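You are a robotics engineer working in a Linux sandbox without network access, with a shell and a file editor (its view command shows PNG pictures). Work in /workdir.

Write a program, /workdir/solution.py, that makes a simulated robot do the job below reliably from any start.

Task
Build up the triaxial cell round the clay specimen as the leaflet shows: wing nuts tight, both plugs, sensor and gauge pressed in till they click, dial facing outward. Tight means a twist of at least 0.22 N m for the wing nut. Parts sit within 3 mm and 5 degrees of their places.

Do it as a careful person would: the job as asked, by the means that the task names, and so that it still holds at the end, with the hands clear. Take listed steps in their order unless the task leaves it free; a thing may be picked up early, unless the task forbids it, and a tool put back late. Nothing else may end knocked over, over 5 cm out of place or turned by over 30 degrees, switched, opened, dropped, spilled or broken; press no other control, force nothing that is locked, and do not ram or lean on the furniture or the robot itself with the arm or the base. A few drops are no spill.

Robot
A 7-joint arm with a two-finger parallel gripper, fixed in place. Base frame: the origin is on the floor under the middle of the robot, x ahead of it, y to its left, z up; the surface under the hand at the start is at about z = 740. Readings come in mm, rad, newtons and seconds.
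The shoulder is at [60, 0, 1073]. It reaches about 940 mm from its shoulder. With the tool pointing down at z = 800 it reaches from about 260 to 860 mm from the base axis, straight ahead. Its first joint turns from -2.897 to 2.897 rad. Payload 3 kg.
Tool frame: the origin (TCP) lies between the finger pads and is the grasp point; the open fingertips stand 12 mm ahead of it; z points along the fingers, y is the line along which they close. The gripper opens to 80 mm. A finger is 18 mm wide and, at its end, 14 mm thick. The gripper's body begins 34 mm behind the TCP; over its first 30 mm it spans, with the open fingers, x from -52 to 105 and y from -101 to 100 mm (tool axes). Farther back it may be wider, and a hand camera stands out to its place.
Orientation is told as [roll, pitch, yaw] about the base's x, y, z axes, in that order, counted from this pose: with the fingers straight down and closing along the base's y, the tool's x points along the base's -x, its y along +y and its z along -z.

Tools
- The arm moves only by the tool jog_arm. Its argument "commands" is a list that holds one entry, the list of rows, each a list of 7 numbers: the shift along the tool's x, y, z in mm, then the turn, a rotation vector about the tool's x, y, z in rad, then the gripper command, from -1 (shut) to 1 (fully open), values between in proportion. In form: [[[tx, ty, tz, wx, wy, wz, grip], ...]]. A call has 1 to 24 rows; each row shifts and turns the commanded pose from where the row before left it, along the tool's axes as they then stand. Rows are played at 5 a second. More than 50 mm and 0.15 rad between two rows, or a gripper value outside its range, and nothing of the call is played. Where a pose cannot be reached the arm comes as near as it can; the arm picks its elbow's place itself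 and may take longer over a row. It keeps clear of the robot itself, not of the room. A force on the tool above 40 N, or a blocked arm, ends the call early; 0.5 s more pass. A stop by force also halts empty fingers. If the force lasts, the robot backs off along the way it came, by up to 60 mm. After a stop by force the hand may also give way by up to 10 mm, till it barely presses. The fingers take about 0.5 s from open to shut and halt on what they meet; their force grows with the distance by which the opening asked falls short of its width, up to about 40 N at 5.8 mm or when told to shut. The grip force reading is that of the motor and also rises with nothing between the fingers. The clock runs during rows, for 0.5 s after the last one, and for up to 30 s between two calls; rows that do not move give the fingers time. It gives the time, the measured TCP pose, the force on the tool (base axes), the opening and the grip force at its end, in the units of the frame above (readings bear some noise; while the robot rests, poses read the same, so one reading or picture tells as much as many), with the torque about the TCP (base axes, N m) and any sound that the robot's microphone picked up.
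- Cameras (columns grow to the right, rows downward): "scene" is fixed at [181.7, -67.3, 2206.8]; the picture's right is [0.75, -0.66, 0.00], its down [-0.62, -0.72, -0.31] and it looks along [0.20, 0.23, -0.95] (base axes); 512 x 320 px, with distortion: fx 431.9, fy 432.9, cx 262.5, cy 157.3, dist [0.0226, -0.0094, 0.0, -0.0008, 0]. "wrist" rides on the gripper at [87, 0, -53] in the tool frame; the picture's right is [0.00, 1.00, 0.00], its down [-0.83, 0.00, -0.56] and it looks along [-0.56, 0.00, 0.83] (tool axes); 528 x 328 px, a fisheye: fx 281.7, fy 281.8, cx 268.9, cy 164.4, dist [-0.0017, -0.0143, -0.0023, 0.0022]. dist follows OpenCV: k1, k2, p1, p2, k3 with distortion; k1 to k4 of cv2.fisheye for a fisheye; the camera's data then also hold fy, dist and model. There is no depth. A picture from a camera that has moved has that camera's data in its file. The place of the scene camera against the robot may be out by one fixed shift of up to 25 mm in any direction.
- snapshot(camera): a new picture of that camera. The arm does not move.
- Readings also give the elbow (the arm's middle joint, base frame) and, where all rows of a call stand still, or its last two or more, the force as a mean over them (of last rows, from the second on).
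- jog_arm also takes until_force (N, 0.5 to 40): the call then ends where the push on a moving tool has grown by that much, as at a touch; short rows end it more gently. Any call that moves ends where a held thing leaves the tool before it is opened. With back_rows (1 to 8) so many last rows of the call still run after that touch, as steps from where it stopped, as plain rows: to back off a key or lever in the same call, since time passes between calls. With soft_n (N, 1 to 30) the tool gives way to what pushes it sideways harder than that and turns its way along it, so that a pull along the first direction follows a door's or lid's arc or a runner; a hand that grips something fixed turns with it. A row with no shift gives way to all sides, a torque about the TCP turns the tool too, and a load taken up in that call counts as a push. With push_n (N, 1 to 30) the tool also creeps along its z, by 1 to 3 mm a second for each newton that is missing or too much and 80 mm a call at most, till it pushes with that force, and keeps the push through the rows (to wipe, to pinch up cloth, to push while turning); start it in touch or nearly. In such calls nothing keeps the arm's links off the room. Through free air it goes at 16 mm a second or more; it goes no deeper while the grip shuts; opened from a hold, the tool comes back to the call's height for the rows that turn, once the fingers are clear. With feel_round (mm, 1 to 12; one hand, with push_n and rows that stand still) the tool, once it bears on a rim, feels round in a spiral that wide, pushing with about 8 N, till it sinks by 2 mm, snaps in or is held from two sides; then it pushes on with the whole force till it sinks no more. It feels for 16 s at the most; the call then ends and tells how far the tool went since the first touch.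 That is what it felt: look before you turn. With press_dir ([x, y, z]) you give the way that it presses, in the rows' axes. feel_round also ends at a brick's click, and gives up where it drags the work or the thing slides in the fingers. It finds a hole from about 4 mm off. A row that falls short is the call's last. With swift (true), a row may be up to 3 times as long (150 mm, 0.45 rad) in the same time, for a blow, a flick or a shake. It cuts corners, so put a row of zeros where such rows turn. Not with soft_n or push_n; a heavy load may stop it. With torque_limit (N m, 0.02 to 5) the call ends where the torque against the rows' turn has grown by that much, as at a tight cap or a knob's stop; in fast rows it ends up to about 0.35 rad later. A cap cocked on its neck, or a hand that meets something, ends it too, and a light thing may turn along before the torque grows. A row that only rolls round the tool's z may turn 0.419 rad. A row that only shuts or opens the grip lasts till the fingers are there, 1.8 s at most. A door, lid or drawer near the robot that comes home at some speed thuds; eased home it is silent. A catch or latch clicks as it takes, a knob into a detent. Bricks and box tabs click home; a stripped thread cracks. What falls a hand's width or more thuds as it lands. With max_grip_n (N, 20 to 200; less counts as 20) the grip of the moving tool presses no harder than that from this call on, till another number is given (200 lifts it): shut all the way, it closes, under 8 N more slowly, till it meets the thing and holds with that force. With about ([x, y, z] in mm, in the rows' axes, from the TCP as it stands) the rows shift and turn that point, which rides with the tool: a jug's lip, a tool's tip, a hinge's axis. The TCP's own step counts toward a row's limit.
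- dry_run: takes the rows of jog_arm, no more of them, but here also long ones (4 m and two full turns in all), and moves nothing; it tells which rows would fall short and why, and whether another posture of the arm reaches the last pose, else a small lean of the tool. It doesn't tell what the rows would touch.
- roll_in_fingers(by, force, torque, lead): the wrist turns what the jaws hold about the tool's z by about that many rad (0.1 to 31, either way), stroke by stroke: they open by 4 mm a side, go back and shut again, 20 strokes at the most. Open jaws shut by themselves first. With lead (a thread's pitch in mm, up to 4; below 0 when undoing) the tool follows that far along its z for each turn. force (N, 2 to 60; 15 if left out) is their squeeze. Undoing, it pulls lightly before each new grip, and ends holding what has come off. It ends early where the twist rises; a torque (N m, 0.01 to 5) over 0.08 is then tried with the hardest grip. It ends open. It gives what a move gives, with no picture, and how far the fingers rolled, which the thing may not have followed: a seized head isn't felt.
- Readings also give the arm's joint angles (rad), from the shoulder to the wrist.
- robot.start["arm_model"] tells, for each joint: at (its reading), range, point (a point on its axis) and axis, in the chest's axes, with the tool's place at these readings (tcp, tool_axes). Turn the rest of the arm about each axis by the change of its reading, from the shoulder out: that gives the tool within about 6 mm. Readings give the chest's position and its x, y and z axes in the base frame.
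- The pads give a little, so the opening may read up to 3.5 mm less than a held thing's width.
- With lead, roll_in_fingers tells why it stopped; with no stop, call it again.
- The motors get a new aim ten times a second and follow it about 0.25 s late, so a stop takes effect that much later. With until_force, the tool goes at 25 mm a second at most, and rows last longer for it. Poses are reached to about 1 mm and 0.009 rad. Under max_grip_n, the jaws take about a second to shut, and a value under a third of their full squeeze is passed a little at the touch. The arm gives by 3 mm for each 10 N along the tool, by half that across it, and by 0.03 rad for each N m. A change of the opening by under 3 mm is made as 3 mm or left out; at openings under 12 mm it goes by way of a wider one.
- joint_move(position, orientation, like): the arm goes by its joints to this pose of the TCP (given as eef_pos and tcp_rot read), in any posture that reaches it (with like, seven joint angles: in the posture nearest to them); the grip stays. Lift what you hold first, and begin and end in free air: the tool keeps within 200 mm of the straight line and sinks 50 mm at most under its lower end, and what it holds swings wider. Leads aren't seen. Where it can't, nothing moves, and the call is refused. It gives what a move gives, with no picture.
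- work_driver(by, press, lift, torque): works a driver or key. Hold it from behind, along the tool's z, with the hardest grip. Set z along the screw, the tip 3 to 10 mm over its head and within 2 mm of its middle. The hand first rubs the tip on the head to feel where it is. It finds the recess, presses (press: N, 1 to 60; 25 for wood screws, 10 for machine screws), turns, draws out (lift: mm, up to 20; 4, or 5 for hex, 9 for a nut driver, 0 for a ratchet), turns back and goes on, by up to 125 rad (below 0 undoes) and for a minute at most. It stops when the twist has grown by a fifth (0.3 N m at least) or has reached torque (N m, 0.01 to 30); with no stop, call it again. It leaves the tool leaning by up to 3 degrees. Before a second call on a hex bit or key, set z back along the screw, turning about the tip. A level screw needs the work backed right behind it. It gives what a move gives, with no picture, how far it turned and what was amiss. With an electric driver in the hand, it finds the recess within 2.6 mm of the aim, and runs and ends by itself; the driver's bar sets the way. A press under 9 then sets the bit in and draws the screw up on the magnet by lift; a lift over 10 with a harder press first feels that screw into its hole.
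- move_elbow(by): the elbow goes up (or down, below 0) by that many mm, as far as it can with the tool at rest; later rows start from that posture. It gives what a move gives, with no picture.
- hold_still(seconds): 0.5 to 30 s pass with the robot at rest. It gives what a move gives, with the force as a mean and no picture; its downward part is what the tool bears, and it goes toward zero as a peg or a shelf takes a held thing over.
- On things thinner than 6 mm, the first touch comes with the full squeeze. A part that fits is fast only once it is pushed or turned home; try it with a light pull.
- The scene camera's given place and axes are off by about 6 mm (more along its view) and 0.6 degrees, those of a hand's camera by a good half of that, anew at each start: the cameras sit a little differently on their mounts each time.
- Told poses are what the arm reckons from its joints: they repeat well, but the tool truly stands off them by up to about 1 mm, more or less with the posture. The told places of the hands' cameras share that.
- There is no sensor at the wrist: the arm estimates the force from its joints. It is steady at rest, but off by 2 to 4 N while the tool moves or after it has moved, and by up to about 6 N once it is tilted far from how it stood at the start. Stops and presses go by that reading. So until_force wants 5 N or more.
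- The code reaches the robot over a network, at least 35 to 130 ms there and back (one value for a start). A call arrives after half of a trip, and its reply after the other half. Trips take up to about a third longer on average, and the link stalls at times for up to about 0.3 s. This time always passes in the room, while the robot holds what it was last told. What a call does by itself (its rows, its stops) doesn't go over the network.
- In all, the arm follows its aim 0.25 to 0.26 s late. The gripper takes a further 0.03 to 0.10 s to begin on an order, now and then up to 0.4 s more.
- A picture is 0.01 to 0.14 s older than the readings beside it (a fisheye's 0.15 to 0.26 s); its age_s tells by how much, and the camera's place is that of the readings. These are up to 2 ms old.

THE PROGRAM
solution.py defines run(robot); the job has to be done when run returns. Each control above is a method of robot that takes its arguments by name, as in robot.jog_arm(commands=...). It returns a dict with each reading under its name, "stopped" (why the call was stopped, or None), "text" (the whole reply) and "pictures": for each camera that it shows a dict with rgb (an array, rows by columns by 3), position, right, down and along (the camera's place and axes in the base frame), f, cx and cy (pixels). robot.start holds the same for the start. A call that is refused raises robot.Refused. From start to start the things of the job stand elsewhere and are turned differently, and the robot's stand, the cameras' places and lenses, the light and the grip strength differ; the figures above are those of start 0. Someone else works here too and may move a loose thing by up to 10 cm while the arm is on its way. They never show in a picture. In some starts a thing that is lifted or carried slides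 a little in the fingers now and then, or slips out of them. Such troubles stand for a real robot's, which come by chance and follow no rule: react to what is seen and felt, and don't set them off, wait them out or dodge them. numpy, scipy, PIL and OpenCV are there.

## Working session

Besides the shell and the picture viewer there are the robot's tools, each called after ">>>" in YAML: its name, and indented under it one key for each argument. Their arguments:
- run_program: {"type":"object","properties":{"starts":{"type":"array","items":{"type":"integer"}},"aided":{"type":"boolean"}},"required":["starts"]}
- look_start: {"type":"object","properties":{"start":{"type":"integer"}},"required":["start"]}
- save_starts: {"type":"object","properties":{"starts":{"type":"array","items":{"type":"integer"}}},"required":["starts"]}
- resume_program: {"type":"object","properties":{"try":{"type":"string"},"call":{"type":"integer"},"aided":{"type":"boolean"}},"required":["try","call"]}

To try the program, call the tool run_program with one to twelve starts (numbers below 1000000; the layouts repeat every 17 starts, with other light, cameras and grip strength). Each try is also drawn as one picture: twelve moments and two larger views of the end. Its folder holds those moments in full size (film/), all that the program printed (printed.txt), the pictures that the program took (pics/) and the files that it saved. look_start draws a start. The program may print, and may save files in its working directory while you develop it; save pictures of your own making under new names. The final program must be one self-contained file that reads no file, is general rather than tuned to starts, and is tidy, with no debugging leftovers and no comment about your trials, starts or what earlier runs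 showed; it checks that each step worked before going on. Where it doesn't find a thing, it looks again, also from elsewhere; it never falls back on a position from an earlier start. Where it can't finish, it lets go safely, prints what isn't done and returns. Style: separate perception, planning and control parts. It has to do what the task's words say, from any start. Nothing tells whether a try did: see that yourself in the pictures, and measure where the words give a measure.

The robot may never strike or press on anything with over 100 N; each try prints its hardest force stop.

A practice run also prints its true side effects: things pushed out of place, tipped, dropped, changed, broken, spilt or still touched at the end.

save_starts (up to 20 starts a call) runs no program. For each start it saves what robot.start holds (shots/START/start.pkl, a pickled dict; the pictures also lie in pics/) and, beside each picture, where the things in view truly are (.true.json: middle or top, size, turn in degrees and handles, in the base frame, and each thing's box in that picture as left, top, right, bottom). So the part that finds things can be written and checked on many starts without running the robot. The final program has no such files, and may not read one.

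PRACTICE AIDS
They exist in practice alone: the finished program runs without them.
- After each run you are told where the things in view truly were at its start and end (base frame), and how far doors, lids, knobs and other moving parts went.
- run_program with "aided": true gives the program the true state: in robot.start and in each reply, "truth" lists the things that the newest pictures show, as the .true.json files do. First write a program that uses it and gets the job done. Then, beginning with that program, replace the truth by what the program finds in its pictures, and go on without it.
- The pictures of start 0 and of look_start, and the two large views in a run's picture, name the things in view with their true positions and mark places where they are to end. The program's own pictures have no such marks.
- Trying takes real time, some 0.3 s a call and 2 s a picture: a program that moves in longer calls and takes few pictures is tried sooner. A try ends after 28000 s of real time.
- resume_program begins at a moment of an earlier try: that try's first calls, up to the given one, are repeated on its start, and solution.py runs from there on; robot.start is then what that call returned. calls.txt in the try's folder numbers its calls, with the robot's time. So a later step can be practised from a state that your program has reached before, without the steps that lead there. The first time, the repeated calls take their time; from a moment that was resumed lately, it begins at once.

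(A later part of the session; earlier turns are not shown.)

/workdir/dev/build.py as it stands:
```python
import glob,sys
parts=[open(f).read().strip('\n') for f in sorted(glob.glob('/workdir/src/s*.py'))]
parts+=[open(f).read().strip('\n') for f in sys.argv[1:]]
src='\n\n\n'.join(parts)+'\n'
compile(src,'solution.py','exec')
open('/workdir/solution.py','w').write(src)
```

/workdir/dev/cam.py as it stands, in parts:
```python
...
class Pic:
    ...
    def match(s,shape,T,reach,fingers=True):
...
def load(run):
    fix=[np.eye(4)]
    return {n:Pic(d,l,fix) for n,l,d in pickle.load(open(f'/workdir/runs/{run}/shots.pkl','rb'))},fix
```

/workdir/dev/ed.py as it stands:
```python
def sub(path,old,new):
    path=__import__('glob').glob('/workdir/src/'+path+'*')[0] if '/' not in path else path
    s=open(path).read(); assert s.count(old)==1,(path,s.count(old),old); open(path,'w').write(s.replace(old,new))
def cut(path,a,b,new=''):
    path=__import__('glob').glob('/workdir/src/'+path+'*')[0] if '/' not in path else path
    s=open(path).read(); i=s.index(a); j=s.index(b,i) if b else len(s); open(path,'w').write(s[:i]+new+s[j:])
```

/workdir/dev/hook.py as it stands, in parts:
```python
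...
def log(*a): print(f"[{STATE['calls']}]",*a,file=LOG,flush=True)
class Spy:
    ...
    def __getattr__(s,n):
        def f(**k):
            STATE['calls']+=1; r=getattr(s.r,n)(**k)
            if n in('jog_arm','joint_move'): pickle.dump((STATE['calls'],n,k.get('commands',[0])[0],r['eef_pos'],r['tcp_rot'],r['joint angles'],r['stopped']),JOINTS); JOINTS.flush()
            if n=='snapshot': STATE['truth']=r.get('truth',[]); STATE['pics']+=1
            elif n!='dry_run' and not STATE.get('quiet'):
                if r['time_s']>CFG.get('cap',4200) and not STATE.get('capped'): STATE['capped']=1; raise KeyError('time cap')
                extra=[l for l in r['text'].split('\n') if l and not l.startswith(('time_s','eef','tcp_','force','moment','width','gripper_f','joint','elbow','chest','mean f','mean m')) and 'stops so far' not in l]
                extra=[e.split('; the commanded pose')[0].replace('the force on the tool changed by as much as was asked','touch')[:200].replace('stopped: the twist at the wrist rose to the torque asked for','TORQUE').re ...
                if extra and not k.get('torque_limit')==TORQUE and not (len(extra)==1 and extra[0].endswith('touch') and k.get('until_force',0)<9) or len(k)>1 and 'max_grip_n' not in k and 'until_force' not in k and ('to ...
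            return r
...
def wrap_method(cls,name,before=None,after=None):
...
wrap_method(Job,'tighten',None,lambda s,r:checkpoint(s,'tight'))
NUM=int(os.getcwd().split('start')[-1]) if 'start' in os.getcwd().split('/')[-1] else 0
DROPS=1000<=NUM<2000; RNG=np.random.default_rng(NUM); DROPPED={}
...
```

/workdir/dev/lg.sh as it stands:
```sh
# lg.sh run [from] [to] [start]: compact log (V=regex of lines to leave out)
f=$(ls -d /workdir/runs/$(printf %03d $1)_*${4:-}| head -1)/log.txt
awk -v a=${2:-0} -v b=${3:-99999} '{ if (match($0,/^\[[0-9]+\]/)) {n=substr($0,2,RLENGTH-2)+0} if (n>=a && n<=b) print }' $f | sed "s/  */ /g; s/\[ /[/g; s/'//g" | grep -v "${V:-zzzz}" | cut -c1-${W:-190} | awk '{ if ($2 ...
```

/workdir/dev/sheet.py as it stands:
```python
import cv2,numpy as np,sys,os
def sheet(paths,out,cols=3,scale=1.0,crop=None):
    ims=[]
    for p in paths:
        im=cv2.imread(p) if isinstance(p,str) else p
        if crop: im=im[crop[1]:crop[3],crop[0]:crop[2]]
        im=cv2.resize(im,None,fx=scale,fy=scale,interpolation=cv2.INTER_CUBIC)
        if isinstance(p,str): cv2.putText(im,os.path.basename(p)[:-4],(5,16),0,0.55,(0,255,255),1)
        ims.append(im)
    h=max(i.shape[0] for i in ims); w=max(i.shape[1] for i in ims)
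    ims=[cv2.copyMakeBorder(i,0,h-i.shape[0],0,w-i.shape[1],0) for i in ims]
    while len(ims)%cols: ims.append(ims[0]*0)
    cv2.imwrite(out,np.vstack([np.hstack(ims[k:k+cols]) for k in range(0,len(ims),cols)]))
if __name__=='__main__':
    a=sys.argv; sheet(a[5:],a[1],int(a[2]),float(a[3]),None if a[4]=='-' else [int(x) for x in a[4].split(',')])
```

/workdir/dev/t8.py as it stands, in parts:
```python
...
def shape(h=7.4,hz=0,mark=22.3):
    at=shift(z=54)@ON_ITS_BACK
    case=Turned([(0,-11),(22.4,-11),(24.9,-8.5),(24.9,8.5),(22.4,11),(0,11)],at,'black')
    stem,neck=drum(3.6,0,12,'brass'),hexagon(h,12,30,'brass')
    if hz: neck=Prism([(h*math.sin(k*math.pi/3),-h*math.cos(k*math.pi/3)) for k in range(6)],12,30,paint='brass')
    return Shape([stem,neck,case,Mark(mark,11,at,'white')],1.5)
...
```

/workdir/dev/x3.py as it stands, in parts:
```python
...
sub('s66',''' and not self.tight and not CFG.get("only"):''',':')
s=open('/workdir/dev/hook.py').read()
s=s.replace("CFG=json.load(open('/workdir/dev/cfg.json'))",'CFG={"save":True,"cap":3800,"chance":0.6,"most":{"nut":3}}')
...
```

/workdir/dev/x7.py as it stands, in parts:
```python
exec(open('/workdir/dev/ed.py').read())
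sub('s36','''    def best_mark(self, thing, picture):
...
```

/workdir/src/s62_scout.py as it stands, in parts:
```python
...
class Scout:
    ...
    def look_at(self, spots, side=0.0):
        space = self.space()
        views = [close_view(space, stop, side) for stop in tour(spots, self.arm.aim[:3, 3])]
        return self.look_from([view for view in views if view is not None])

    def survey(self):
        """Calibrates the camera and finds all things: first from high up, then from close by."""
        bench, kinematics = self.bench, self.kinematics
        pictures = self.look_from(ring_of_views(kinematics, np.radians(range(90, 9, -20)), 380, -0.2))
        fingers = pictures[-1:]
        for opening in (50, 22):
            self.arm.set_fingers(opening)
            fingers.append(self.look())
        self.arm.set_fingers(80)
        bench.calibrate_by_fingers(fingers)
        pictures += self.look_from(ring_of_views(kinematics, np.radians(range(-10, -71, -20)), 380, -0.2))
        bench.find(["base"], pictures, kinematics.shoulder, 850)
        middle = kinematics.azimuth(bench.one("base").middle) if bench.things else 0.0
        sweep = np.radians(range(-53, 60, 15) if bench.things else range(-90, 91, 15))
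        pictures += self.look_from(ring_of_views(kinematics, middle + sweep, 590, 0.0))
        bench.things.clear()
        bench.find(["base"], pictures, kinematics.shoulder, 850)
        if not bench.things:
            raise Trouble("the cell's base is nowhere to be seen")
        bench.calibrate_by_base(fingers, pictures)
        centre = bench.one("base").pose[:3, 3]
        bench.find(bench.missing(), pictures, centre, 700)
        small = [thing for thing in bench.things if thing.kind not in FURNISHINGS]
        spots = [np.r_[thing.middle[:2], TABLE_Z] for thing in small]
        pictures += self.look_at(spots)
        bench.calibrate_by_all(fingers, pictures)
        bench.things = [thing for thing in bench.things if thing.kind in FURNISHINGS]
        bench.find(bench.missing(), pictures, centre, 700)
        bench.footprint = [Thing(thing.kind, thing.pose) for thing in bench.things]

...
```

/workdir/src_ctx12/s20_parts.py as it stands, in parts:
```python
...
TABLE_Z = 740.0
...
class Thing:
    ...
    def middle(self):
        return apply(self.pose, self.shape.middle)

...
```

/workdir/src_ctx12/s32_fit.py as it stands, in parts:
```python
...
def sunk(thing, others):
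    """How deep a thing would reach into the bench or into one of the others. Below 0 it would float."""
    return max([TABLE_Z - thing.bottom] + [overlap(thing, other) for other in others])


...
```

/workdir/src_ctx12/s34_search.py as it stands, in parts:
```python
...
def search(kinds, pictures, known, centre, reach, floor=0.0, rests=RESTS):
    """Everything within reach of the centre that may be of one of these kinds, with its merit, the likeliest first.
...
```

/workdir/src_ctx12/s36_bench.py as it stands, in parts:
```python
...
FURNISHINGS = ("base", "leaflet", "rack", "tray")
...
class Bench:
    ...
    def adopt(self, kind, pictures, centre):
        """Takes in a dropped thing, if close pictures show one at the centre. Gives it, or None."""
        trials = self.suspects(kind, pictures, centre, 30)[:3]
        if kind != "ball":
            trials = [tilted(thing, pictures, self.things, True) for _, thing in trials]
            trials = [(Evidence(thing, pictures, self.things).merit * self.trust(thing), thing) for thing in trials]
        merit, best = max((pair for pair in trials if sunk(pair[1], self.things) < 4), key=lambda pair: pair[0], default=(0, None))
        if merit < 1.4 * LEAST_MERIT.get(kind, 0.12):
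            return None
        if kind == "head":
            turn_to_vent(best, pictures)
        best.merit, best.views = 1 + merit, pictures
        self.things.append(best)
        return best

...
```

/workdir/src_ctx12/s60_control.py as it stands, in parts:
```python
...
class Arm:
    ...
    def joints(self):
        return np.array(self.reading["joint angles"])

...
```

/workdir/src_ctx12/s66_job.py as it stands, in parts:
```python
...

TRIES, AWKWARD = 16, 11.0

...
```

View /workdir/dev/out.png

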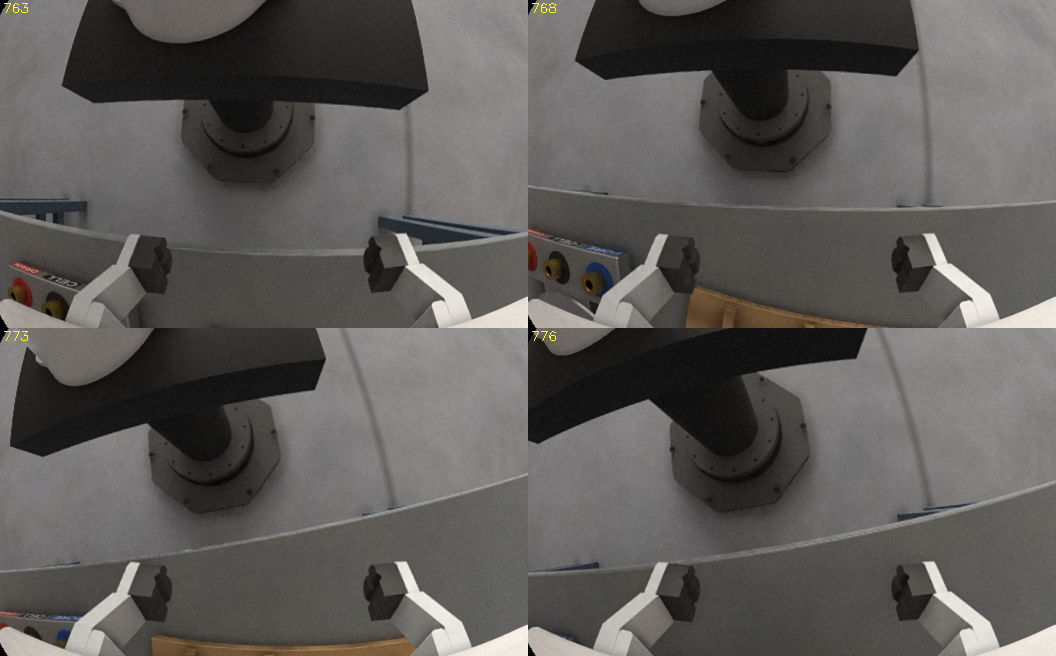

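```bash
cd /workdir; cat > dev/t101.py <<'E'
exec(open('/workdir/dev/lib.py').read())
for cp in sorted(glob.glob('/workdir/runs/041_start101/cp*.pkl'),key=lambda f:int(f.split('cp')[-1][:-4]))[::2]:
    d=pickle.load(open(cp,'rb')); print(cp.split('/')[-1],[(t['pose'][:2,3].round().tolist(),round(t['merit'],2)) for t in d['things'] if t['kind']=='nut' and not t['fitted']])
E
python3 dev/t101.py; grep -n -i "aside\|LOSE\|LOOK ROUND" runs/041_start101/log.txt | head; N=30 W=200 bash dev/lg.sh 41 380 562 101 | grep -v "in hand" | grep -i "nut"
```

```text
cp131.pkl [([415.0, -244.0], np.float64(0.48)), ([479.0, -252.0], np.float64(0.4)), ([363.0, -515.0], np.float64(0.32)), ([301.0, 79.0], np.float64(0.23))]
cp205.pkl [([415.0, -244.0], np.float64(0.48)), ([479.0, -252.0], np.float64(0.4)), ([363.0, -515.0], np.float64(0.32)), ([301.0, 79.0], np.float64(0.23))]
cp265.pkl [([415.0, -244.0], np.float64(0.48)), ([479.0, -252.0], np.float64(0.4)), ([363.0, -515.0], np.float64(0.32)), ([301.0, 79.0], np.float64(0.23))]
cp328.pkl [([415.0, -244.0], np.float64(0.48)), ([479.0, -252.0], np.float64(0.4)), ([363.0, -515.0], np.float64(0.32)), ([301.0, 79.0], np.float64(0.23))]
cp398.pkl [([415.0, -244.0], np.float64(0.48)), ([479.0, -252.0], np.float64(0.4)), ([363.0, -515.0], np.float64(0.32)), ([301.0, 79.0], np.float64(0.23))]
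cp649.pkl [([363.0, -515.0], np.float64(0.32)), ([301.0, 79.0], np.float64(0.23))]
cp1243.pkl []
cp1588.pkl []
cp1658.pkl []
cp1799.pkl []
230:[783] LOSE nut [311.4 136.  749.5]
258:[1110] LOSE nut [ 433.9 -571.   749.7]
[398] PICK nut [405.1 -251. 749.5] cost 27 tilt 15 47 -> set None w 45.6 False 56.6
[403] confirm nut 0.26 moved [0.1 -0.1 -0. ] 0.01 TB [-0.2 -0. -0.5] t90 y-56
[406] confirm nut 0.46 moved [0.1 0.2 0. ] 0.004 TB [-0.3 -0.2 -0.5] t90 y-56 | L0.2 [0.2-0.5]
[426] PICK nut [615. 120. 751.9] cost 12 tilt 0 0 -> screw head w 19.0 True 30.0
[431] confirm nut 0.29 moved [0.3 0.4 0. ] 0.017 TB [-0.3 -0.4 0.1] t0 y-90
[434] confirm nut 0.43 moved [-0.1 -0. 0. ] 0.001 TB [-0.3 -0.3 0.1] t0 y-90 | L-0.2 [0.-0.4]
[462] confirm nut 0.23 moved [-0.1 -1.4 0. ] 0.046 TB [0.3 1.2 -0.1] t0 y84
[466] confirm nut 0.37 moved [-0. 0.2 0. ] 0.031 TB [0.3 1. -0.1] t0 y84 | L0.3 [-0.20.4] | L0.5 [0.40.4] | L-6.3 [0.1-0.7]
[501] CHECKPOINT wing nut 1 t 785.3 cpu 173
[501] PICK nut [466.7 -250.7 749.5] cost 48 tilt 15 15 -> set None w 15 False 26.0
[507] confirm nut 0.35 moved [-1.7 -0.3 -0. ] 0.291 TB [0.7 0.8 -2.4] t90 y-97
[507] PICK nut [465.3 -250.8 751.4] cost 48 tilt 15 15 -> set None w 15 False 26.0
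[512] confirm nut 0.49 moved [-0. -0. 0.] 0.003 TB [0.8 0.8 -2.4] t90 y-97
```

```bash
cd /workdir; python3 - <<'E'
import re,glob,numpy as np,collections
D=collections.defaultdict(list)
for f in glob.glob('runs/039*/log.txt')+glob.glob('runs/041*/log.txt')+glob.glob('runs/038*/log.txt'):
    for l in open(f):
        m=re.match(r'\[(\d+)\] confirm (\w+(?: plug)?) ([\d.]+) moved \[.*?\] [\d.]+ ?(?:TB \[(.*?)\] t(\d+))?',l)
        if m and float(m[3])>0:
            e=np.linalg.norm(np.array(m[4].split(),float)) if m[4] else -1
            D[m[2],'lying' if m[5] and int(m[5])>45 else 'up' if m[5] else '?', 'ok' if 0<=e<6 else 'unk' if e<0 else 'BAD'].append((float(m[3]),f[5:-8],m[1]))
for k in sorted(D):
    v=sorted(D[k]); print(k,len(v),[x[0] for x in v[:7]],v[len(v)//2][0],v[-1][0] if k[2]=='BAD' else '',[x[1:] for x in v[:2]] if k[0]=='nut' else '')
E
cat src/s34_search.py | sed -n 1,200p | grep -n "def \|class " ; sed -n '/^class Evidence/,/^def /p' src/s32_fit.py src/s30_picture.py
```

```text
('ball', 'lying', 'ok') 2 [0.42, 0.48] 0.48  
('ball', 'up', 'ok') 48 [0.3, 0.3, 0.31, 0.31, 0.32, 0.32, 0.33] 0.4  
('base', 'up', 'ok') 684 [0.1, 0.1, 0.14, 0.14, 0.14, 0.15, 0.15] 0.38  
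('cap', 'up', 'ok') 76 [0.42, 0.43, 0.47, 0.5, 0.5, 0.51, 0.52] 0.63  
('disc', 'up', 'ok') 213 [0.21, 0.22, 0.24, 0.24, 0.28, 0.32, 0.32] 0.68  
('gauge', '?', 'unk') 43 [0.12, 0.14, 0.18, 0.23, 0.23, 0.25, 0.26] 0.45  
('gauge', 'lying', 'ok') 75 [0.1, 0.11, 0.11, 0.13, 0.14, 0.14, 0.16] 0.43  
('gauge', 'up', 'ok') 36 [0.2, 0.21, 0.21, 0.21, 0.24, 0.24, 0.27] 0.39  
('head', 'up', 'ok') 341 [0.09, 0.17, 0.17, 0.18, 0.21, 0.21, 0.23] 0.53  
('holder', '?', 'unk') 12 [0.64, 0.67, 0.68, 0.7, 0.7, 0.71, 0.76] 0.76  
('leaflet', '?', 'unk') 22 [0.73, 0.76, 0.77, 0.79, 0.82, 0.86, 0.92] 0.93  
('nut', 'lying', 'BAD') 17 [0.06, 0.07, 0.07, 0.08, 0.08, 0.08, 0.09] 0.1 0.21 [('039_start79', '668'), ('041_start86', '609')]
('nut', 'lying', 'ok') 335 [0.09, 0.1, 0.11, 0.11, 0.12, 0.12, 0.12] 0.33  [('041_start90', '903'), ('041_start90', '908')]
('nut', 'up', 'BAD') 49 [0.06, 0.06, 0.06, 0.06, 0.07, 0.07, 0.07] 0.15 0.19 [('038_start1003', '1451'), ('038_start1003', '1464')]
('nut', 'up', 'ok') 621 [0.07, 0.09, 0.1, 0.11, 0.11, 0.12, 0.12] 0.33  [('039_start83', '748'), ('038_start59', '948')]
('rack', '?', 'unk') 65 [0.1, 0.11, 0.2, 0.21, 0.22, 0.22, 0.23] 0.56  
('ram', 'up', 'ok') 44 [0.14, 0.16, 0.17, 0.18, 0.19, 0.19, 0.2] 0.28  
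('red plug', '?', 'unk') 109 [0.12, 0.26, 0.28, 0.28, 0.3, 0.3, 0.31] 0.43  
('red plug', 'lying', 'ok') 15 [0.2, 0.32, 0.34, 0.34, 0.35, 0.37, 0.38] 0.41  
('ring', 'up', 'ok') 84 [0.45, 0.46, 0.47, 0.47, 0.47, 0.47, 0.48] 0.62  
('sensor', 'lying', 'BAD') 1 [0.1] 0.1 0.1 
('sensor', 'lying', 'ok') 99 [0.22, 0.26, 0.27, 0.28, 0.28, 0.28, 0.29] 0.46  
('sensor', 'up', 'ok') 2 [0.26, 0.4] 0.4  
('specimen', 'lying', 'ok') 2 [0.45, 0.67] 0.67  
('specimen', 'up', 'ok') 91 [0.4, 0.49, 0.5, 0.5, 0.5, 0.5, 0.52] 0.61  
('tray', '?', 'unk') 8 [0.57, 0.64, 0.66, 0.69, 0.69, 0.69, 0.71] 0.69  
('vent plug', 'lying', 'ok') 88 [0.16, 0.3, 0.34, 0.34, 0.34, 0.35, 0.37] 0.54  
('wall', 'up', 'ok') 56 [0.08, 0.09, 0.09, 0.1, 0.11, 0.12, 0.12] 0.2  
5:def lying(axis_height, roll=0.0):
9:class Rest:
12:    def __init__(self, kind, pose, level, headings=1, turns=1, cell=2.4):
27:    def kernel(self, points, weights):
34:    def merit(self, plan, yaw):
45:    def candidates(self, plan, centre, reach, count):
73:class Plan:
76:    def __init__(self, pictures, known, window, level, cell):
103:    def painted(self, paint):
109:def uncovered(picture, things, level):
123:def outside(things, places):
132:def window_round(centre, reach):
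136:def search_ball(pictures, known, centre, reach, floor=0.0):
141:    def mean(layer, radius, hole=0.0):
161:def refined(rest, rough, pictures, known):
174:def search(kinds, pictures, known, centre, reach, floor=0.0, rests=RESTS):
class Evidence:
    """How well pictures bear out a thing's edges and its paints, each from 0 to 1, and how much of it they show.

    Faint edges all round count for more than one strong edge.
    """

    def __init__(self, thing, pictures, others=()):
        outlines = [Outline(picture, thing, others) for picture in pictures]
        self.seen, self.edges, self.paint = sum(outline.share for outline in outlines), 0.0, 0.0
        if self.seen > 0.1:
            runs = [outline.runs() for outline in outlines]
            weights = np.repeat([1 / picture.grain(thing.middle) for picture in pictures], list(map(len, runs)))
            self.edges = max(0.0, float(np.average(np.concatenate(runs), weights=weights))) ** 2
            tints, paints = map(np.concatenate, zip(*(coat_in(picture, thing, others) for picture in pictures)))
            weights = {paint: (paints == paint).sum() ** 0.25 for paint in set(paints)}
            self.paint = sum(weight * float(likeness(tints[paints == paint], paint).mean())
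                             for paint, weight in weights.items()) / (1e-6 + sum(weights.values()))

    @property
    def merit(self):
        return self.edges * (0.4 + 0.6 * self.paint) * min(1.0, self.seen / 1.5)


def overlap(a, b):
```

```bash
cd /workdir; sed -n '/^def refined/,$p' src/s34_search.py; N=30 W=200 bash dev/lg.sh 41 140 200 92 | cut -c1-220
```

```text
def refined(rest, rough, pictures, known):
    """The poses near a rough one in which the thing fits the pictures best, with their merits."""
    views, span = best_views(rough, pictures), 4 + min(0.8 * rest.size, 18) * (len(rest.turns) > 1)
    if not views:
        return
    for thing in comb(rough, views[:3], known, rest.turns, span, 0.5 + 0.55 * rest.cell, 1 + len(rest.turns) // 12):
        if len(rest.turns) > 1:
            thing = comb(thing, views[:3], known, np.diff(rest.turns[:2]) * np.linspace(-0.7, 0.7, 5), 3, 1)[0]
        settle(thing, views, known, reaches=(rest.cell + 0.6, 2, 1.5))
        if all(overlap(thing, other) < 4 for other in known):
            yield Evidence(thing, views, known).merit, thing


def search(kinds, pictures, known, centre, reach, floor=0.0, rests=RESTS):
    """Everything within reach of the centre that may be of one of these kinds, with its merit, the likeliest first.

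    The floor is the height over the bench of what the things rest on.
    """
    if not pictures:
        return []
    if kinds == ["ball"]:
        return search_ball(pictures, known, centre, reach, floor)
    found, window = [], window_round(centre, reach + max(SHAPES[kind].size for kind in kinds))
    rests = [rest for rest in rests if rest.kind in kinds]
    for level, cell in {(rest.level, rest.cell) for rest in rests}:
        plan = Plan(pictures, known, window, floor + level, cell)
        for rest in (rest for rest in rests if (rest.level, rest.cell) == (level, cell)):
            for rough in rest.candidates(plan, centre, reach, 2 + 3 * kinds.count(rest.kind) + 4 * (len(rest.turns) < 9)):
                found += refined(rest, Thing(rest.kind, raised(rough.pose, floor)), pictures, known)
        del plan
    return sorted(found, key=lambda pair: -pair[0])

[143] in hand ring TB [0.6 -0.7 0.8] t0 y-150
[143] confirm base 0.27 moved [-0.4 -0. 0. ] 0.001 TB [0.1 -0.2 0.8] t0 y149
[146] in hand ring TB [0.1 -0.1 0.8] t0 y-150
[146] confirm base 0.51 moved [0. 0. 0.] 0.001 TB [0. -0.2 0.8] t0 y149 | L-0.3 [0.9-0.1]
[157] jog_ until_force=12.0 [390.2 285.2 786.4] F [-0.3, -0.6, 2.8] w 79.9 [stopped in row 13: touch] | L0.2 [-0.20.2]
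[163] jog_ until_force=12.0 [390.6 284.8 786.4] F [-0.4, -1.1, 1.8] w 79.9 [stopped in row 11: the force on the tool passed its limit at 40 N (the readings are from after the stop)] | L0.2 [0.2-0.2]
[166] confirm base 0.41 moved [0.2 0.3 0. ] 0.001 TB [-0.1 -0.5 0.8] t0 y149
[166] confirm ring 0.48 moved [0.8 0.3 -0. ] 0.0 TB [-0.1 -0.3 0.5] t0 y-151
[166] SITS True [0.6 -0. -0. ]
[166] CHECKPOINT sealing ring t 252.4 cpu 133
[166] PICK disc [65.5 538.2 760.5] cost 14 tilt 0 0 -> set base w 38.0 True 49.0
[172] confirm disc 0.7 moved [-0.2 0.1 0. ] 0.0 TB [0.6 -0.4 -0.5] t0 y-44
[175] confirm disc 0.99 moved [0.3 -0.2 -0. ] 0.001 TB [0.4 -0.2 -0.5] t0 y-44 | L-0.0 [-0.2-0.
[182] picked True 36.6
[187] in hand disc TB [-0.1 -0.3 -0. ] t1 y-165
[187] confirm base 0.38 moved [-0.2 -0.3 0. ] 0.003 TB [0.1 -0.2 0.8] t0 y149
[190] in hand disc TB [0.8 0. -0.1] t1 y-166
[190] confirm base 0.7 moved [-0. 0.1 0. ] 0.001 TB [0.1 -0.2 0.8] t0 y149 | L0.1 [0.2-0.4]
[196] confirm base 0.41 moved [0.1 0.1 0. ] 0.001 TB [0. -0.3 0.8] t0 y149
[196] confirm disc 0.63 moved [0.4 -0.6 -0. ] 0.0 TB [0.3 -0.4 -0.5] t0 y-166
[196] SITS True [0.3 -0.7 -0. ]
[196] CHECKPOINT lower disc t 299.1 cpu 134
[196] PICK specimen [695.7 -92.6 777.9] cost 12 tilt 0 0 -> set base w 38.0 True 49.0
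```

```bash
cd /workdir; echo 90; N=200 W=200 bash dev/lg.sh 41 355 1130 90 | grep -v -E "confirm|in hand|caught|CHECKP|jog_|RUN D|SITS" | head -50; echo 92; N=200 W=200 bash dev/lg.sh 41 430 1034 92 | grep -v -E "confirm|in hand|caught|CHECKP|jog_|RUN D|SITS" | head -50
```

```text
90

[355] PICK head [249.5 699.1 763. ] cost 12 tilt 0 0 -> slide base w 32.0 True 43.0
[370] picked True 30.8
[372] TROUBLE place the part slipped out of the fingers
[372] LOSE head [249.6 699.2 763. ]
[373] SEEK LOST head [401. 617.6 740. ]
[402] adopt head [379.9 633.7 763. ] (array([379.9, 633.7, 763. ]), np.float64(1.85), [-0.0, -0.0, 1.0], TB [0.1 -0.7 -0. ] t0 y-151) 
[402] found [379.9 633.7 763. ] 1.85 TB [0.1 -0.7 -0. ] t0 y-151
[402] PICK head [379.9 633.7 763. ] cost 12 tilt 0 0 -> slide base w 32.0 True 43.0
[417] picked True 31.8
[437] PICK nut [388.4 276.9 749.5] cost 27 tilt 15 47 -> set None w 45.6 False 56.6
[452] TROUBLE pick the part slipped out of the fingers
[452] LOSE nut [388.5 276.9 749.5]
[453] SEEK LOST nut [391.8 272.4 740. ]
[482] adopt nut [407.4 256.1 749.5] (array([407.4, 256.3, 750. ]), np.float64(1.31), [-0.28, 0.96, -0.03], TB [0.6 -0.3 -1. ] t90 y34) 
[482] found [407.4 256.3 750. ] 1.31 TB [0.6 -0.3 -1. ] t90 y34
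[482] PICK nut [407.4 256.3 750. ] cost 42 tilt 0 0 -> set None w 46 False 57.0
[496] picked True 43.8
[498] TROUBLE place the part slipped out of the fingers
[498] LOSE nut [407.4 256.4 750. ]
[499] SEEK LOST nut [456.2 224. 740. ]
[528] adopt nut [651. 138.1 772.2] (array([594.4, 169.7, 769.5]), np.float64(1.12), [0.04, 0.96, -0.28], TB [-145.4 63.3 -10.5] t62 y-112) 
[528] found [594.4 169.7 769.5] 1.12 TB [-145.4 63.3 -10.5] t62 y-112
[528] PICK nut [594.4 169.7 769.5] cost 42 tilt 3 3 -> set None w 46 False 57.0
[544] TROUBLE pick the fingers did not get the nut
[544] LOSE nut [597.3 169.3 769.5]
[545] SEEK LOST nut [597.3 169.3 740. ]
[574] adopt nut [455.3 236.5 748.2] None TB [-6.3 -3.5 10.8] t62 y-112
[586] adopt nut [763.7 187. 772.2] None TB [132.3 -213. -23.2] t90 y-100
[598] adopt nut [653.3 167. 749.5] None TB [-204.3 66. 9.5] t62 y-112
[598] found NOTHING
[598] PICK nut [797. -78. 749.5] cost 26 tilt 15 47 -> set None w 45.6 False 56.6
[613] picked True 44.8
[625] PICK nut [600. 0. 751.9] cost 12 tilt 0 0 -> screw head w 19.0 True 30.0
[640] TROUBLE pick the part slipped out of the fingers
[640] LOSE nut [601.5 0.1 751.9]
[641] SEEK LOST nut [601.1 0.3 740. ]
[670] adopt nut [593.3 -0.3 751.9] (array([593.2, -0.7, 751.9]), np.float64(1.36), [0.0, 0.0, 1.0], TB [-0.2 -0.3 0.1] t0 y-94) 
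[670] found [593.2 -0.7 751.9] 1.36 TB [-0.2 -0.3 0.1] t0 y-94
[670] PICK nut [593.2 -0.7 751.9] cost 12 tilt 0 0 -> screw head w 19.0 True 30.0
[685] picked True 18.2
[748] PICK nut [896.1 -25.6 749.5] cost 26 tilt 30 32 -> set None w 45.6 False 56.6
[763] picked True 44.8
[774] PICK nut [600. 0. 751.9] cost 12 tilt 0 0 -> screw head w 19.0 True 30.0
[790] picked True 18.2
[851] PICK nut [441. 247.2 749.5] cost 26 tilt 15 47 -> set None w 45.6 False 56.6
[856] picked False 79.8
[856] PICK nut [443.3 247.8 748.2] cost 39 tilt 0 30 -> set None w 45.6 False 56.6
[864] picked False 79.8
[864] PICK nut [478.4 277. 748.2] cost 47 tilt 0 30 -> set None w 46 False 57.0
92
 | L0.2 [0.20.2]
[432] PICK nut [695.5 311.2 749.5] cost 50 tilt 30 30 -> set None w 38 False 49.0
[437] picked False 79.9
[437] PICK nut [695.7 309.8 750.1] cost 50 tilt 30 30 -> set None w 38 False 49.0
[452] TROUBLE pick the fingers did not get the nut
[452] LOSE nut [695.7 310.3 750.1]
[453] SEEK LOST nut [695.7 310.3 740. ]
[482] adopt nut [683.2 330.6 749.5] (array([683.7, 331.3, 748.7]), np.float64(1.49), [0.28, 0.96, -0.09], TB [-0.7 -0.3 0.3] t90 y-49) 
[482] found [683.7 331.3 748.7] 1.49 TB [-0.7 -0.3 0.3] t90 y-49
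[482] PICK nut [683.7 331.3 748.7] cost 30 tilt 15 54 -> set None w 45.6 False 56.6
[487] join [679.6 327.3 909.2] F [-1.5, -0.9, -0.6] w 79.9 []
[500] picked True 43.2
[513] PICK nut [345. 540. 751.9] cost 15 tilt 0 0 -> screw head w 19.0 True 30.0
[528] picked True 18.2
[591] PICK nut [515.7 74.9 749.5] cost 26 tilt 15 47 -> set None w 45.6 False 56.6
[605] picked True 44.6
[619] PICK nut [345. 540. 751.9] cost 12 tilt 0 0 -> screw head w 19.0 True 30.0
[633] picked True 18.2
[695] PICK nut [634.3 68.6 749.5] cost 27 tilt 15 47 -> set None w 45.6 False 56.6
[710] picked True 44.6
[723] PICK nut [345. 540. 751.9] cost 13 tilt 0 0 -> screw head w 19.0 True 30.0
[738] picked True 18.2
[740] TROUBLE place the part slipped out of the fingers
[740] LOSE nut [344.3 540.2 751.9]
[741] SEEK LOST nut [386.4 473.5 740. ]
[770] adopt nut [410.6 531.7 749.5] (array([410.6, 532. , 748.9]), np.float64(1.51), [-0.3, 0.95, 0.01], TB [-0.6 -0. 0.1] t90 y-10) 
[770] found [410.6 532. 748.9] 1.51 TB [-0.6 -0. 0.1] t90 y-10
[770] PICK nut [410.6 532. 748.9] cost 27 tilt 30 34 -> set None w 45.6 False 56.6
[785] picked True 43.2
[796] PICK nut [345. 540. 751.9] cost 13 tilt 0 0 -> screw head w 19.0 True 30.0
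[811] picked True 18.2
[875] PICK nut [586.5 31.5 749.5] cost 26 tilt 30 32 -> set None w 45.6 False 56.6
[880] picked False 79.9
[880] PICK nut [586.8 31.9 750.8] cost 26 tilt 31 33 -> set None w 45.6 False 56.6
[895] picked True 44.6
[906] PICK nut [585. 15. 751.9] cost 12 tilt 0 0 -> screw head w 19.0 True 30.0
[911] picked False 79.5
[911] PICK nut [587.2 13.2 751.9] cost 12 tilt 0 0 -> screw head w 19.0 True 30.0
[925] picked True 18.2
[927] TROUBLE place the part slipped out of the fingers
[927] LOSE nut [587.2 13.3 751.9]
[928] SEEK LOST nut [569.5 108.4 740. ]
[957] adopt nut [624.4 135.9 751.9] (array([624. , 135.7, 751.9]), np.float64(1.44), [-0.0, 0.0, 1.0], TB [0. -0.7 0.1] t0 y56) 
[957] found [624. 135.7 751.9] 1.44 TB [0. -0.7 0.1] t0 y56
[957] PICK nut [624. 135.7 751.9] cost 12 tilt 0 0 -> screw head w 19.0 True 30.0
[971] picked True 18.2
```

```bash
cd /workdir; python3 - <<'E'
import re,glob,numpy as np
for f in sorted(glob.glob('runs/039*/log.txt')+glob.glob('runs/041*/log.txt')+glob.glob('runs/038*/log.txt')):
    for l in open(f):
        m=re.match(r'\[(\d+)\] adopt (\w+(?: plug)?) \[(.*?)\] \(array\(\[(.*?)\]\), (?:np.float64\()?([\d.]+)\)?, \[(.*?)\], (?:TB \[(.*?)\] t(\d+))?',l)
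        if m:
            c=np.array(m[3].split(),float); p=np.array(m[4].split(','),float)
            e=np.linalg.norm(np.array(m[7].split(),float)) if m[7] else -1
            print(f[5:-8][-7:],m[2][:4],round(float(m[5])-1,2),'z',round(p[2]),'d',round(np.linalg.norm(c-p)),'e',round(e),end=' | ' if e<5 else ' <<<\n')
E
sed -n '/^def sunk/,/^def /p;/^def tilted/,/^def /p' src/s32_fit.py src/s34_search.py;  N=200 W=200 bash dev/lg.sh 41 850 1130 90 | grep -v -E "in hand|caught|CHECKP|jog_|RUN D|SITS" | head -40
```

```text
art1003 ring -0.31 z 760 d 0 e -1 | art1003 disc -0.13 z 744 d 0 e -1 | art1003 ball 0.0 z 769 d 3 e -1 | art1003 head -0.2 z 763 d 0 e -1 | art1003 nut -0.67 z 752 d 1 e -1 | art1003 nut -0.54 z 750 d 1 e -1 | art1003 nut -0.59 z 750 d 1 e -1 | art1003 nut -0.59 z 750 d 3 e -1 | art1003 nut -0.65 z 752 d 0 e -1 | art1003 nut -0.84 z 770 d 13 e -1 | art1003 nut -0.8 z 772 d 14 e -1 | art1003 nut -0.76 z 783 d 29 e -1 | art1006 ring -0.32 z 764 d 2 e -1 | art1006 red  -0.49 z 750 d 0 e -1 | art1006 gaug -0.44 z 751 d 0 e -1 | art1006 gaug -0.4 z 751 d 0 e -1 | art1009 ring -0.32 z 760 d 0 e -1 | art1009 disc -0.21 z 756 d 5 e -1 | art1009 ball 0.0 z 747 d 1 e -1 | art1009 wall -0.85 z 812 d 0 e -1 | art1009 red  -0.48 z 750 d 1 e -1 | art1012 ring -0.14 z 754 d 12 e -1 | art1012 spec -0.46 z 783 d 0 e -1 | art1012 disc -0.36 z 766 d 0 e -1 | art1012 nut -0.74 z 751 d 17 e -1 | art1012 nut -0.64 z 749 d 1 e -1 | art1012 nut -0.56 z 752 d 0 e -1 | art1012 nut -0.86 z 774 d 30 e -1 | art1012 nut -0.81 z 786 d 28 e -1 | art1012 vent -0.45 z 748 d 0 e -1 | art1012 red  -0.62 z 774 d 0 e -1 | art1012 sens -0.5 z 751 d 0 e -1 | start53 nut -0.64 z 749 d 5 e -1 | start59 gaug -0.55 z 773 d 1 e -1 | start62 spec -0.36 z 778 d 0 e -1 | start62 spec -0.35 z 778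 d 0 e -1 | start62 spec -0.36 z 778 d 0 e -1 | start62 spec -0.35 z 778 d 0 e -1 | start62 spec -0.36 z 778 d 0 e -1 | start62 spec -0.36 z 778 d 0 e -1 | start62 spec -0.37 z 778 d 0 e -1 | start62 spec -0.37 z 778 d 0 e -1 | start62 spec -0.37 z 778 d 0 e -1 | start62 spec -0.37 z 778 d 0 e -1 | start62 spec -0.37 z 778 d 0 e -1 | start62 spec -0.37 z 778 d 0 e -1 | start62 spec -0.36 z 778 d 0 e -1 | start62 spec -0.36 z 778 d 0 e -1 | start62 spec -0.37 z 778 d 0 e -1 | start68 nut 0.29 z 748 d 1 e -1 | start70 spec 0.77 z 778 d 0 e -1 | start70 disc 0.89 z 744 d 0 e -1 | start72 cap 0.66 z 750 d 0 e -1 | start76 nut 0.38 z 748 d 2 e -1 | start76 nut 0.44 z 751 d 2 e -1 | start76 nut 0.35 z 750 d 0 e -1 | start79 nut 0.32 z 750 d 0 e -1 | tart101 nut 0.39 z 750 d 1 e -1 | tart101 nut 0.26 z 749 d 0 e -1 | start86 nut 0.46 z 749 d 1 e -1 | start90 head 0.85 z 763 d 0 e -1 | start90 nut 0.31 z 750 d 1 e -1 | start90 nut 0.12 z 770 d 65 e -1 | start90 nut 0.36 z 752 d 0 e -1 | start90 nut 0.28 z 752 d 0 e -1 | start92 wall 0.23 z 812 d 1 e -1 | start92 nut 0.49 z 749 d 1 e -1 | start92 nut 0.51 z 749 d 1 e -1 | start92 nut 0.44 z 752 d 0 e -1 | start92 sens 0.5 z 751 d 3 e -1 | start95 disc 0.86 z 760 d 0 e -1 | start95 head 0.81 z 763 d 0 e -1 | start95 nut 0.29 z 748 d 2 e -1 | def sunk(thing, others):
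    """How deep a thing would reach into the bench or into one of the others. Below 0 it would float."""
    return max([TABLE_Z - thing.bottom] + [overlap(thing, other) for other in others])


def tilted(thing, pictures, others, fallen=False):
def tilted(thing, pictures, others, fallen=False):
    """The thing as it would be if it leaned on something, where the pictures clearly bear that out; else the thing."""
    others = [other for other in others if other is not thing]
    best, merit = thing, 1.15 * Evidence(thing, pictures, others).merit
    poses = [thing.pose @ turn_z(roll) for roll in (-0.35, 0.0, 0.35) if not roll or thing.kind in ("nut", "gauge")]
    poses += [frame(thing.middle) @ turn(0.25 * axis) @ frame(-thing.middle) @ thing.pose for axis in circle(6 * fallen)]
    for pose in poses:
        trial = Thing(thing.kind, pose)
        trial.pose = raised(pose, thing.bottom - trial.bottom)
        for _ in range(3 * fallen):
            trial.pose = raised(trial.pose, sunk(trial, others))
        trial = comb(trial, pictures[:3], others, (-0.25, 0.0, 0.25), 6, 1.5)[0]
        evidence = Evidence(settle(trial, pictures, others, ANYHOW, reaches=(4, 4, 3, 3, 2, 1.5)), pictures, others)
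        tilt = angle_between(trial.pose[2, :3], thing.pose[2, :3])
        if evidence.merit > merit and abs(sunk(trial, others)) < 2.5 and tilt > (0.2 if thing.kind == "nut" else 0.13):
            best, merit = trial, evidence.merit
    return best


def cocked(thing, pictures, others):

[851] PICK nut [441. 247.2 749.5] cost 26 tilt 15 47 -> set None w 45.6 False 56.6
[856] confirm nut 0.12 moved [12.5 3.6 4.6] 1.108 TB [0.7 -2.8 0.8] t90 y4
[856] picked False 79.8
[856] PICK nut [443.3 247.8 748.2] cost 39 tilt 0 30 -> set None w 45.6 False 56.6
[861] confirm nut 0.17 moved [2.2 0.4 0. ] 3.141 TB [-1.5 -3.2 0.8] t90 y4
[864] confirm nut 0.11 moved [0.1 0.2 0. ] 0.0 TB [-1.6 -3.4 0.8] t90 y4
[864] confirm nut 0.08 moved [24.4 11.4 -0. ] 2.185 TB [-34.4 -32. 0.8] t90 y4
[864] picked False 79.8
[864] PICK nut [478.4 277. 748.2] cost 47 tilt 0 30 -> set None w 46 False 57.0
[869] confirm nut 0.07 moved [-3.2 4.5 -0. ] 0.002 TB [-31.2 -36.5 0.8] t90 y4
[869] confirm nut 0.12 moved [-24.4 -9. -4.6] 1.556 TB [-7.8 -12.4 -0.5] t90 y4
[869] picked False 79.8
[869] PICK nut [451.8 257.4 749.5] cost 27 tilt 15 47 -> set None w 45.6 False 56.6
[874] confirm nut 0.13 moved [-0.5 -1.1 -0. ] 0.025 TB [-7.1 -11.1 -0.5] t90 y4
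[877] confirm nut 0.1 moved [-5.1 -11.1 0.1] 2.795 TB [-4.9 -5.1 -1.2] t90 y4
[877] picked False 79.8
[877] PICK nut [448.9 250.1 750.2] cost 27 tilt 10 52 -> set None w 45.6 False 56.6
[882] confirm nut 0.1 moved [-12.4 -10.9 -0.1] 2.772 TB [7.2 4.8 -0.5] t90 y4
[882] picked False 79.8
[882] PICK nut [436.8 240.2 749.5] cost 27 tilt 15 47 -> set None w 45.6 False 56.6
[887] confirm nut 0.11 moved [33.8 -21.9 -0.5] 2.535 TB [-1.9 3.7 8.9] t62 y-112
[887] picked False 79.8
[887] PICK nut [450.9 229.3 750.1] cost 26 tilt 4 55 -> set None w 45.6 False 56.6
[893] confirm nut 0.08 moved [4.5 22.1 5.1] 2.627 TB [-9.5 5. 0.8] t90 y4
[893] confirm nut 0.14 moved [-0.6 -1.8 -4.6] 0.572 TB [-3.5 -2.2 9.5] t62 y-112
[893] picked False 79.8
[893] PICK nut [452.5 235.2 749.5] cost 27 tilt 15 47 -> set None w 45.6 False 56.6
[898] confirm nut 0.15 moved [-27.9 16.3 -0. ] 1.787 TB [1.2 -3.3 -0.5] t90 y4
[898] picked False 79.8
[898] PICK nut [442.8 248.3 749.5] cost 27 tilt 15 47 -> set None w 45.6 False 56.6
[903] confirm nut 0.09 moved [1.7 1.3 2.9] 0.434 TB [1.9 -3. -2.8] t90 y4
[903] picked False 79.8
[903] PICK nut [442.1 248. 751.8] cost 26 tilt 21 47 -> set None w 45.6 False 56.6
[908] confirm nut 0.1 moved [6.4 -0. 1.7] 2.649 TB [1.7 -3.2 0.8] t90 y4
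[908] picked False 79.8
[908] PICK nut [442.3 248.2 748.2] cost 39 tilt 0 30 -> set None w 45.6 False 56.6
[913] confirm nut 0.13 moved [0.4 -1.6 -4.4] 0.629 TB [-0.3 0. -0.6] t90 y4
[913] picked False 79.8
[913] PICK nut [444.3 245. 749.6] cost 26 tilt 15 50 -> set None w 45.6 False 56.6
```

```bash
cd /workdir; N=200 W=200 bash dev/lg.sh 41 913 1130 90 | grep -v -E "in hand|caught|CHECKP|jog_|RUN D|SITS" | head -24; cat dev/v12.py; H=45 python3 dev/v12.py 041_start90 nut 445,240,752 856 861 864 874 882 898 908 913
```

```text
[913] confirm nut 0.13 moved [0.4 -1.6 -4.4] 0.629 TB [-0.3 0. -0.6] t90 y4
[913] picked False 79.8
[913] PICK nut [444.3 245. 749.6] cost 26 tilt 15 50 -> set None w 45.6 False 56.6
[918] confirm nut 0.15 moved [-0.1 -0.1 -0. ] 0.001 TB [-0.2 0.1 -0.6] t90 y4
[921] confirm nut 0.17 moved [0. 0. -0.] 0.003 TB [-0.3 0.1 -0.6] t90 y4 | L-0.1 [0.2-0.2]
[928] picked True 43.8
[939] PICK nut [600. 15. 751.9] cost 12 tilt 0 0 -> screw head w 19.0 True 30.0
[944] confirm nut 0.32 moved [4. -0.6 0. ] 0.011 TB [-0. -0.4 0.1] t0 y-90
[944] picked False 80.1
[944] PICK nut [604. 14.4 751.9] cost 12 tilt 0 0 -> screw head w 19.0 True 30.0
[949] confirm nut 0.57 moved [-0. -0. 0.] 0.0 TB [0. -0.4 0.1] t0 y-90
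[952] confirm nut 0.53 moved [0.2 -0.3 0. ] 0.027 TB [-0.2 -0.1 0.1] t0 y-90 | L-0.7 [0.-0.1]
[958] picked True 18.2
[963] confirm head 0.43 moved [0.3 0.6 -0. ] 0.007 TB [0.2 0. -0.1] t0 y-48
[966] confirm head 0.76 moved [0.1 -0.2 -0. ] 0.001 TB [0.2 0.2 -0.1] t0 y-48 | L2.3 [0.60.1] | L0.5 [-0.30.3]
[980] confirm nut 0.37 moved [-0.1 0.1 0. ] 0.008 TB [-0.7 0.2 -0. ] t0 y-33
[983] confirm nut 0.57 moved [-0.1 -0.2 0. ] 0.008 TB [-0.6 0.4 -0. ] t0 y-33 | L0.6 [0.40.2] | L-0.6 [-0.1-0.2] | L-6.5 [0.1-0.
[1021] SEEK nut
[1021] SEEK LOST nut [597.3 169.3 740. ]
[1038] confirm base 0.56 moved [-0.6 1.1 0. ] 0.005 TB [-0.1 -1.3 0.7] t0 y-47
[1038] confirm rack 0.65 moved [-0.5 -0.4 0. ] 0.002 
[1038] confirm holder 0.84 moved [-0.1 -0.3 -0. ] 0.001 
[1038] confirm gauge 0.61 moved [-0.2 0. 0. ] 0.0 TB [-0.3 0. -0. ] t90 y-72
exec(open('/workdir/dev/lib.py').read())
run=sys.argv[1]; kind=sys.argv[2]; at=np.array(eval(sys.argv[3]),float); half=int(os.environ.get('H',28)); ims=[]
for c in map(int,sys.argv[4:]):
    b,p=look_of(run,c)
    t=min([t for t in b.things if t.kind==kind] or [Thing(kind,frame(at))],key=lambda t:np.linalg.norm(t.middle-at))
    ims.append(label(crop(p,[t] if os.environ.get('O') else [],at,half,130/half,gain=1.6),str(c)))
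grid(ims,4)
```

View /workdir/dev/out.png

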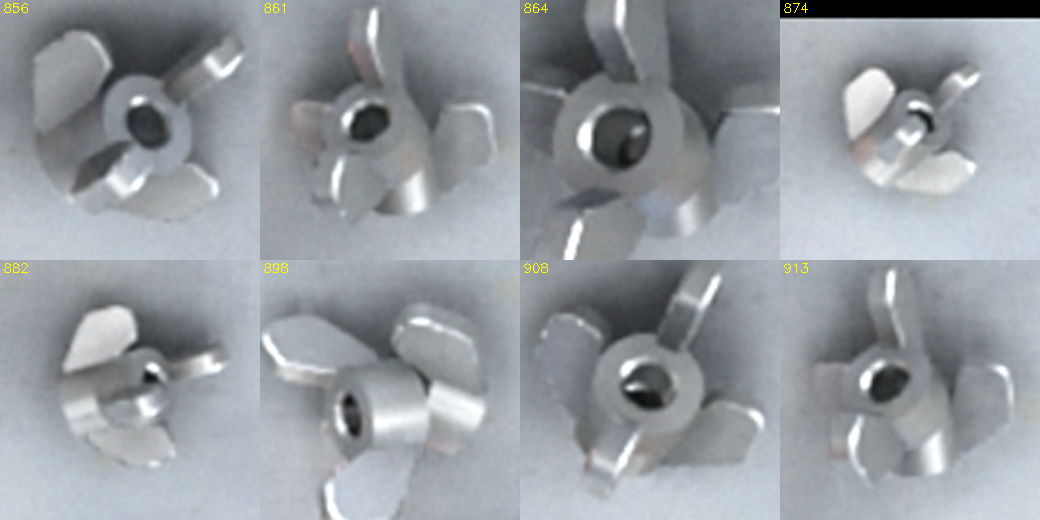

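```bash
cd /workdir; python3 - <<'E'
exec(open('/workdir/dev/ed.py').read())
sub('s66','TRIES, AWKWARD = 16,','TRIES, AWKWARD = 24,')
sub('s36','''        merit, best = max((pair for pair in trials if sunk(pair[1], self.things) < 4), key=lambda pair: pair[0], default=(0, None))
''','''        trials = [(merit, thing) for merit, thing in trials
                  if sunk(thing, self.things) < 4 and math.dist(thing.middle, centre) < 20 + 0.5 * thing.shape.size]
        merit, best = max(trials, key=lambda pair: pair[0], default=(0, None))
''')
sub('s62','''        small = [thing for thing in bench.things if thing.kind not in FURNISHINGS]
        spots = [np.r_[thing.middle[:2], TABLE_Z] for thing in small]
        pictures += self.look_at(spots)
''','''        small = [thing for thing in bench.things if thing.kind not in FURNISHINGS]
        small += [thing for merit, thing in search(["nut"], pictures, bench.things, centre, 700)[:2] if merit > 0.05]
        pictures += self.look_at([np.r_[thing.middle[:2], TABLE_Z] for thing in small])
''')
s=open('/workdir/dev/hook.py').read()
s=s.replace("NUM=int(","""wrap_method(Scout,'lift_elbow',lambda s,sp:STATE.update(q=s.arm.joints),lambda s,r,sp:np.abs(STATE['q']-s.arm.joints).max()>0.05 and log('ELBOW',STATE['q'][2],s.arm.joints[2]))
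wrap_method(Scout,'ease',lambda s,*a:(log('EASE',s.arm.load and s.arm.load.kind),print('E',end=' ')))
NUM=int(""")
s=s.replace("                extra=[l for l","                if 'leant' in r['text']: print(STATE['calls'],'LEANT',end=' ')\n                extra=[l for l")
open('/workdir/dev/hook.py','w').write(s)
E
python3 dev/build.py dev/hook.py
```

```text
(no output)
```

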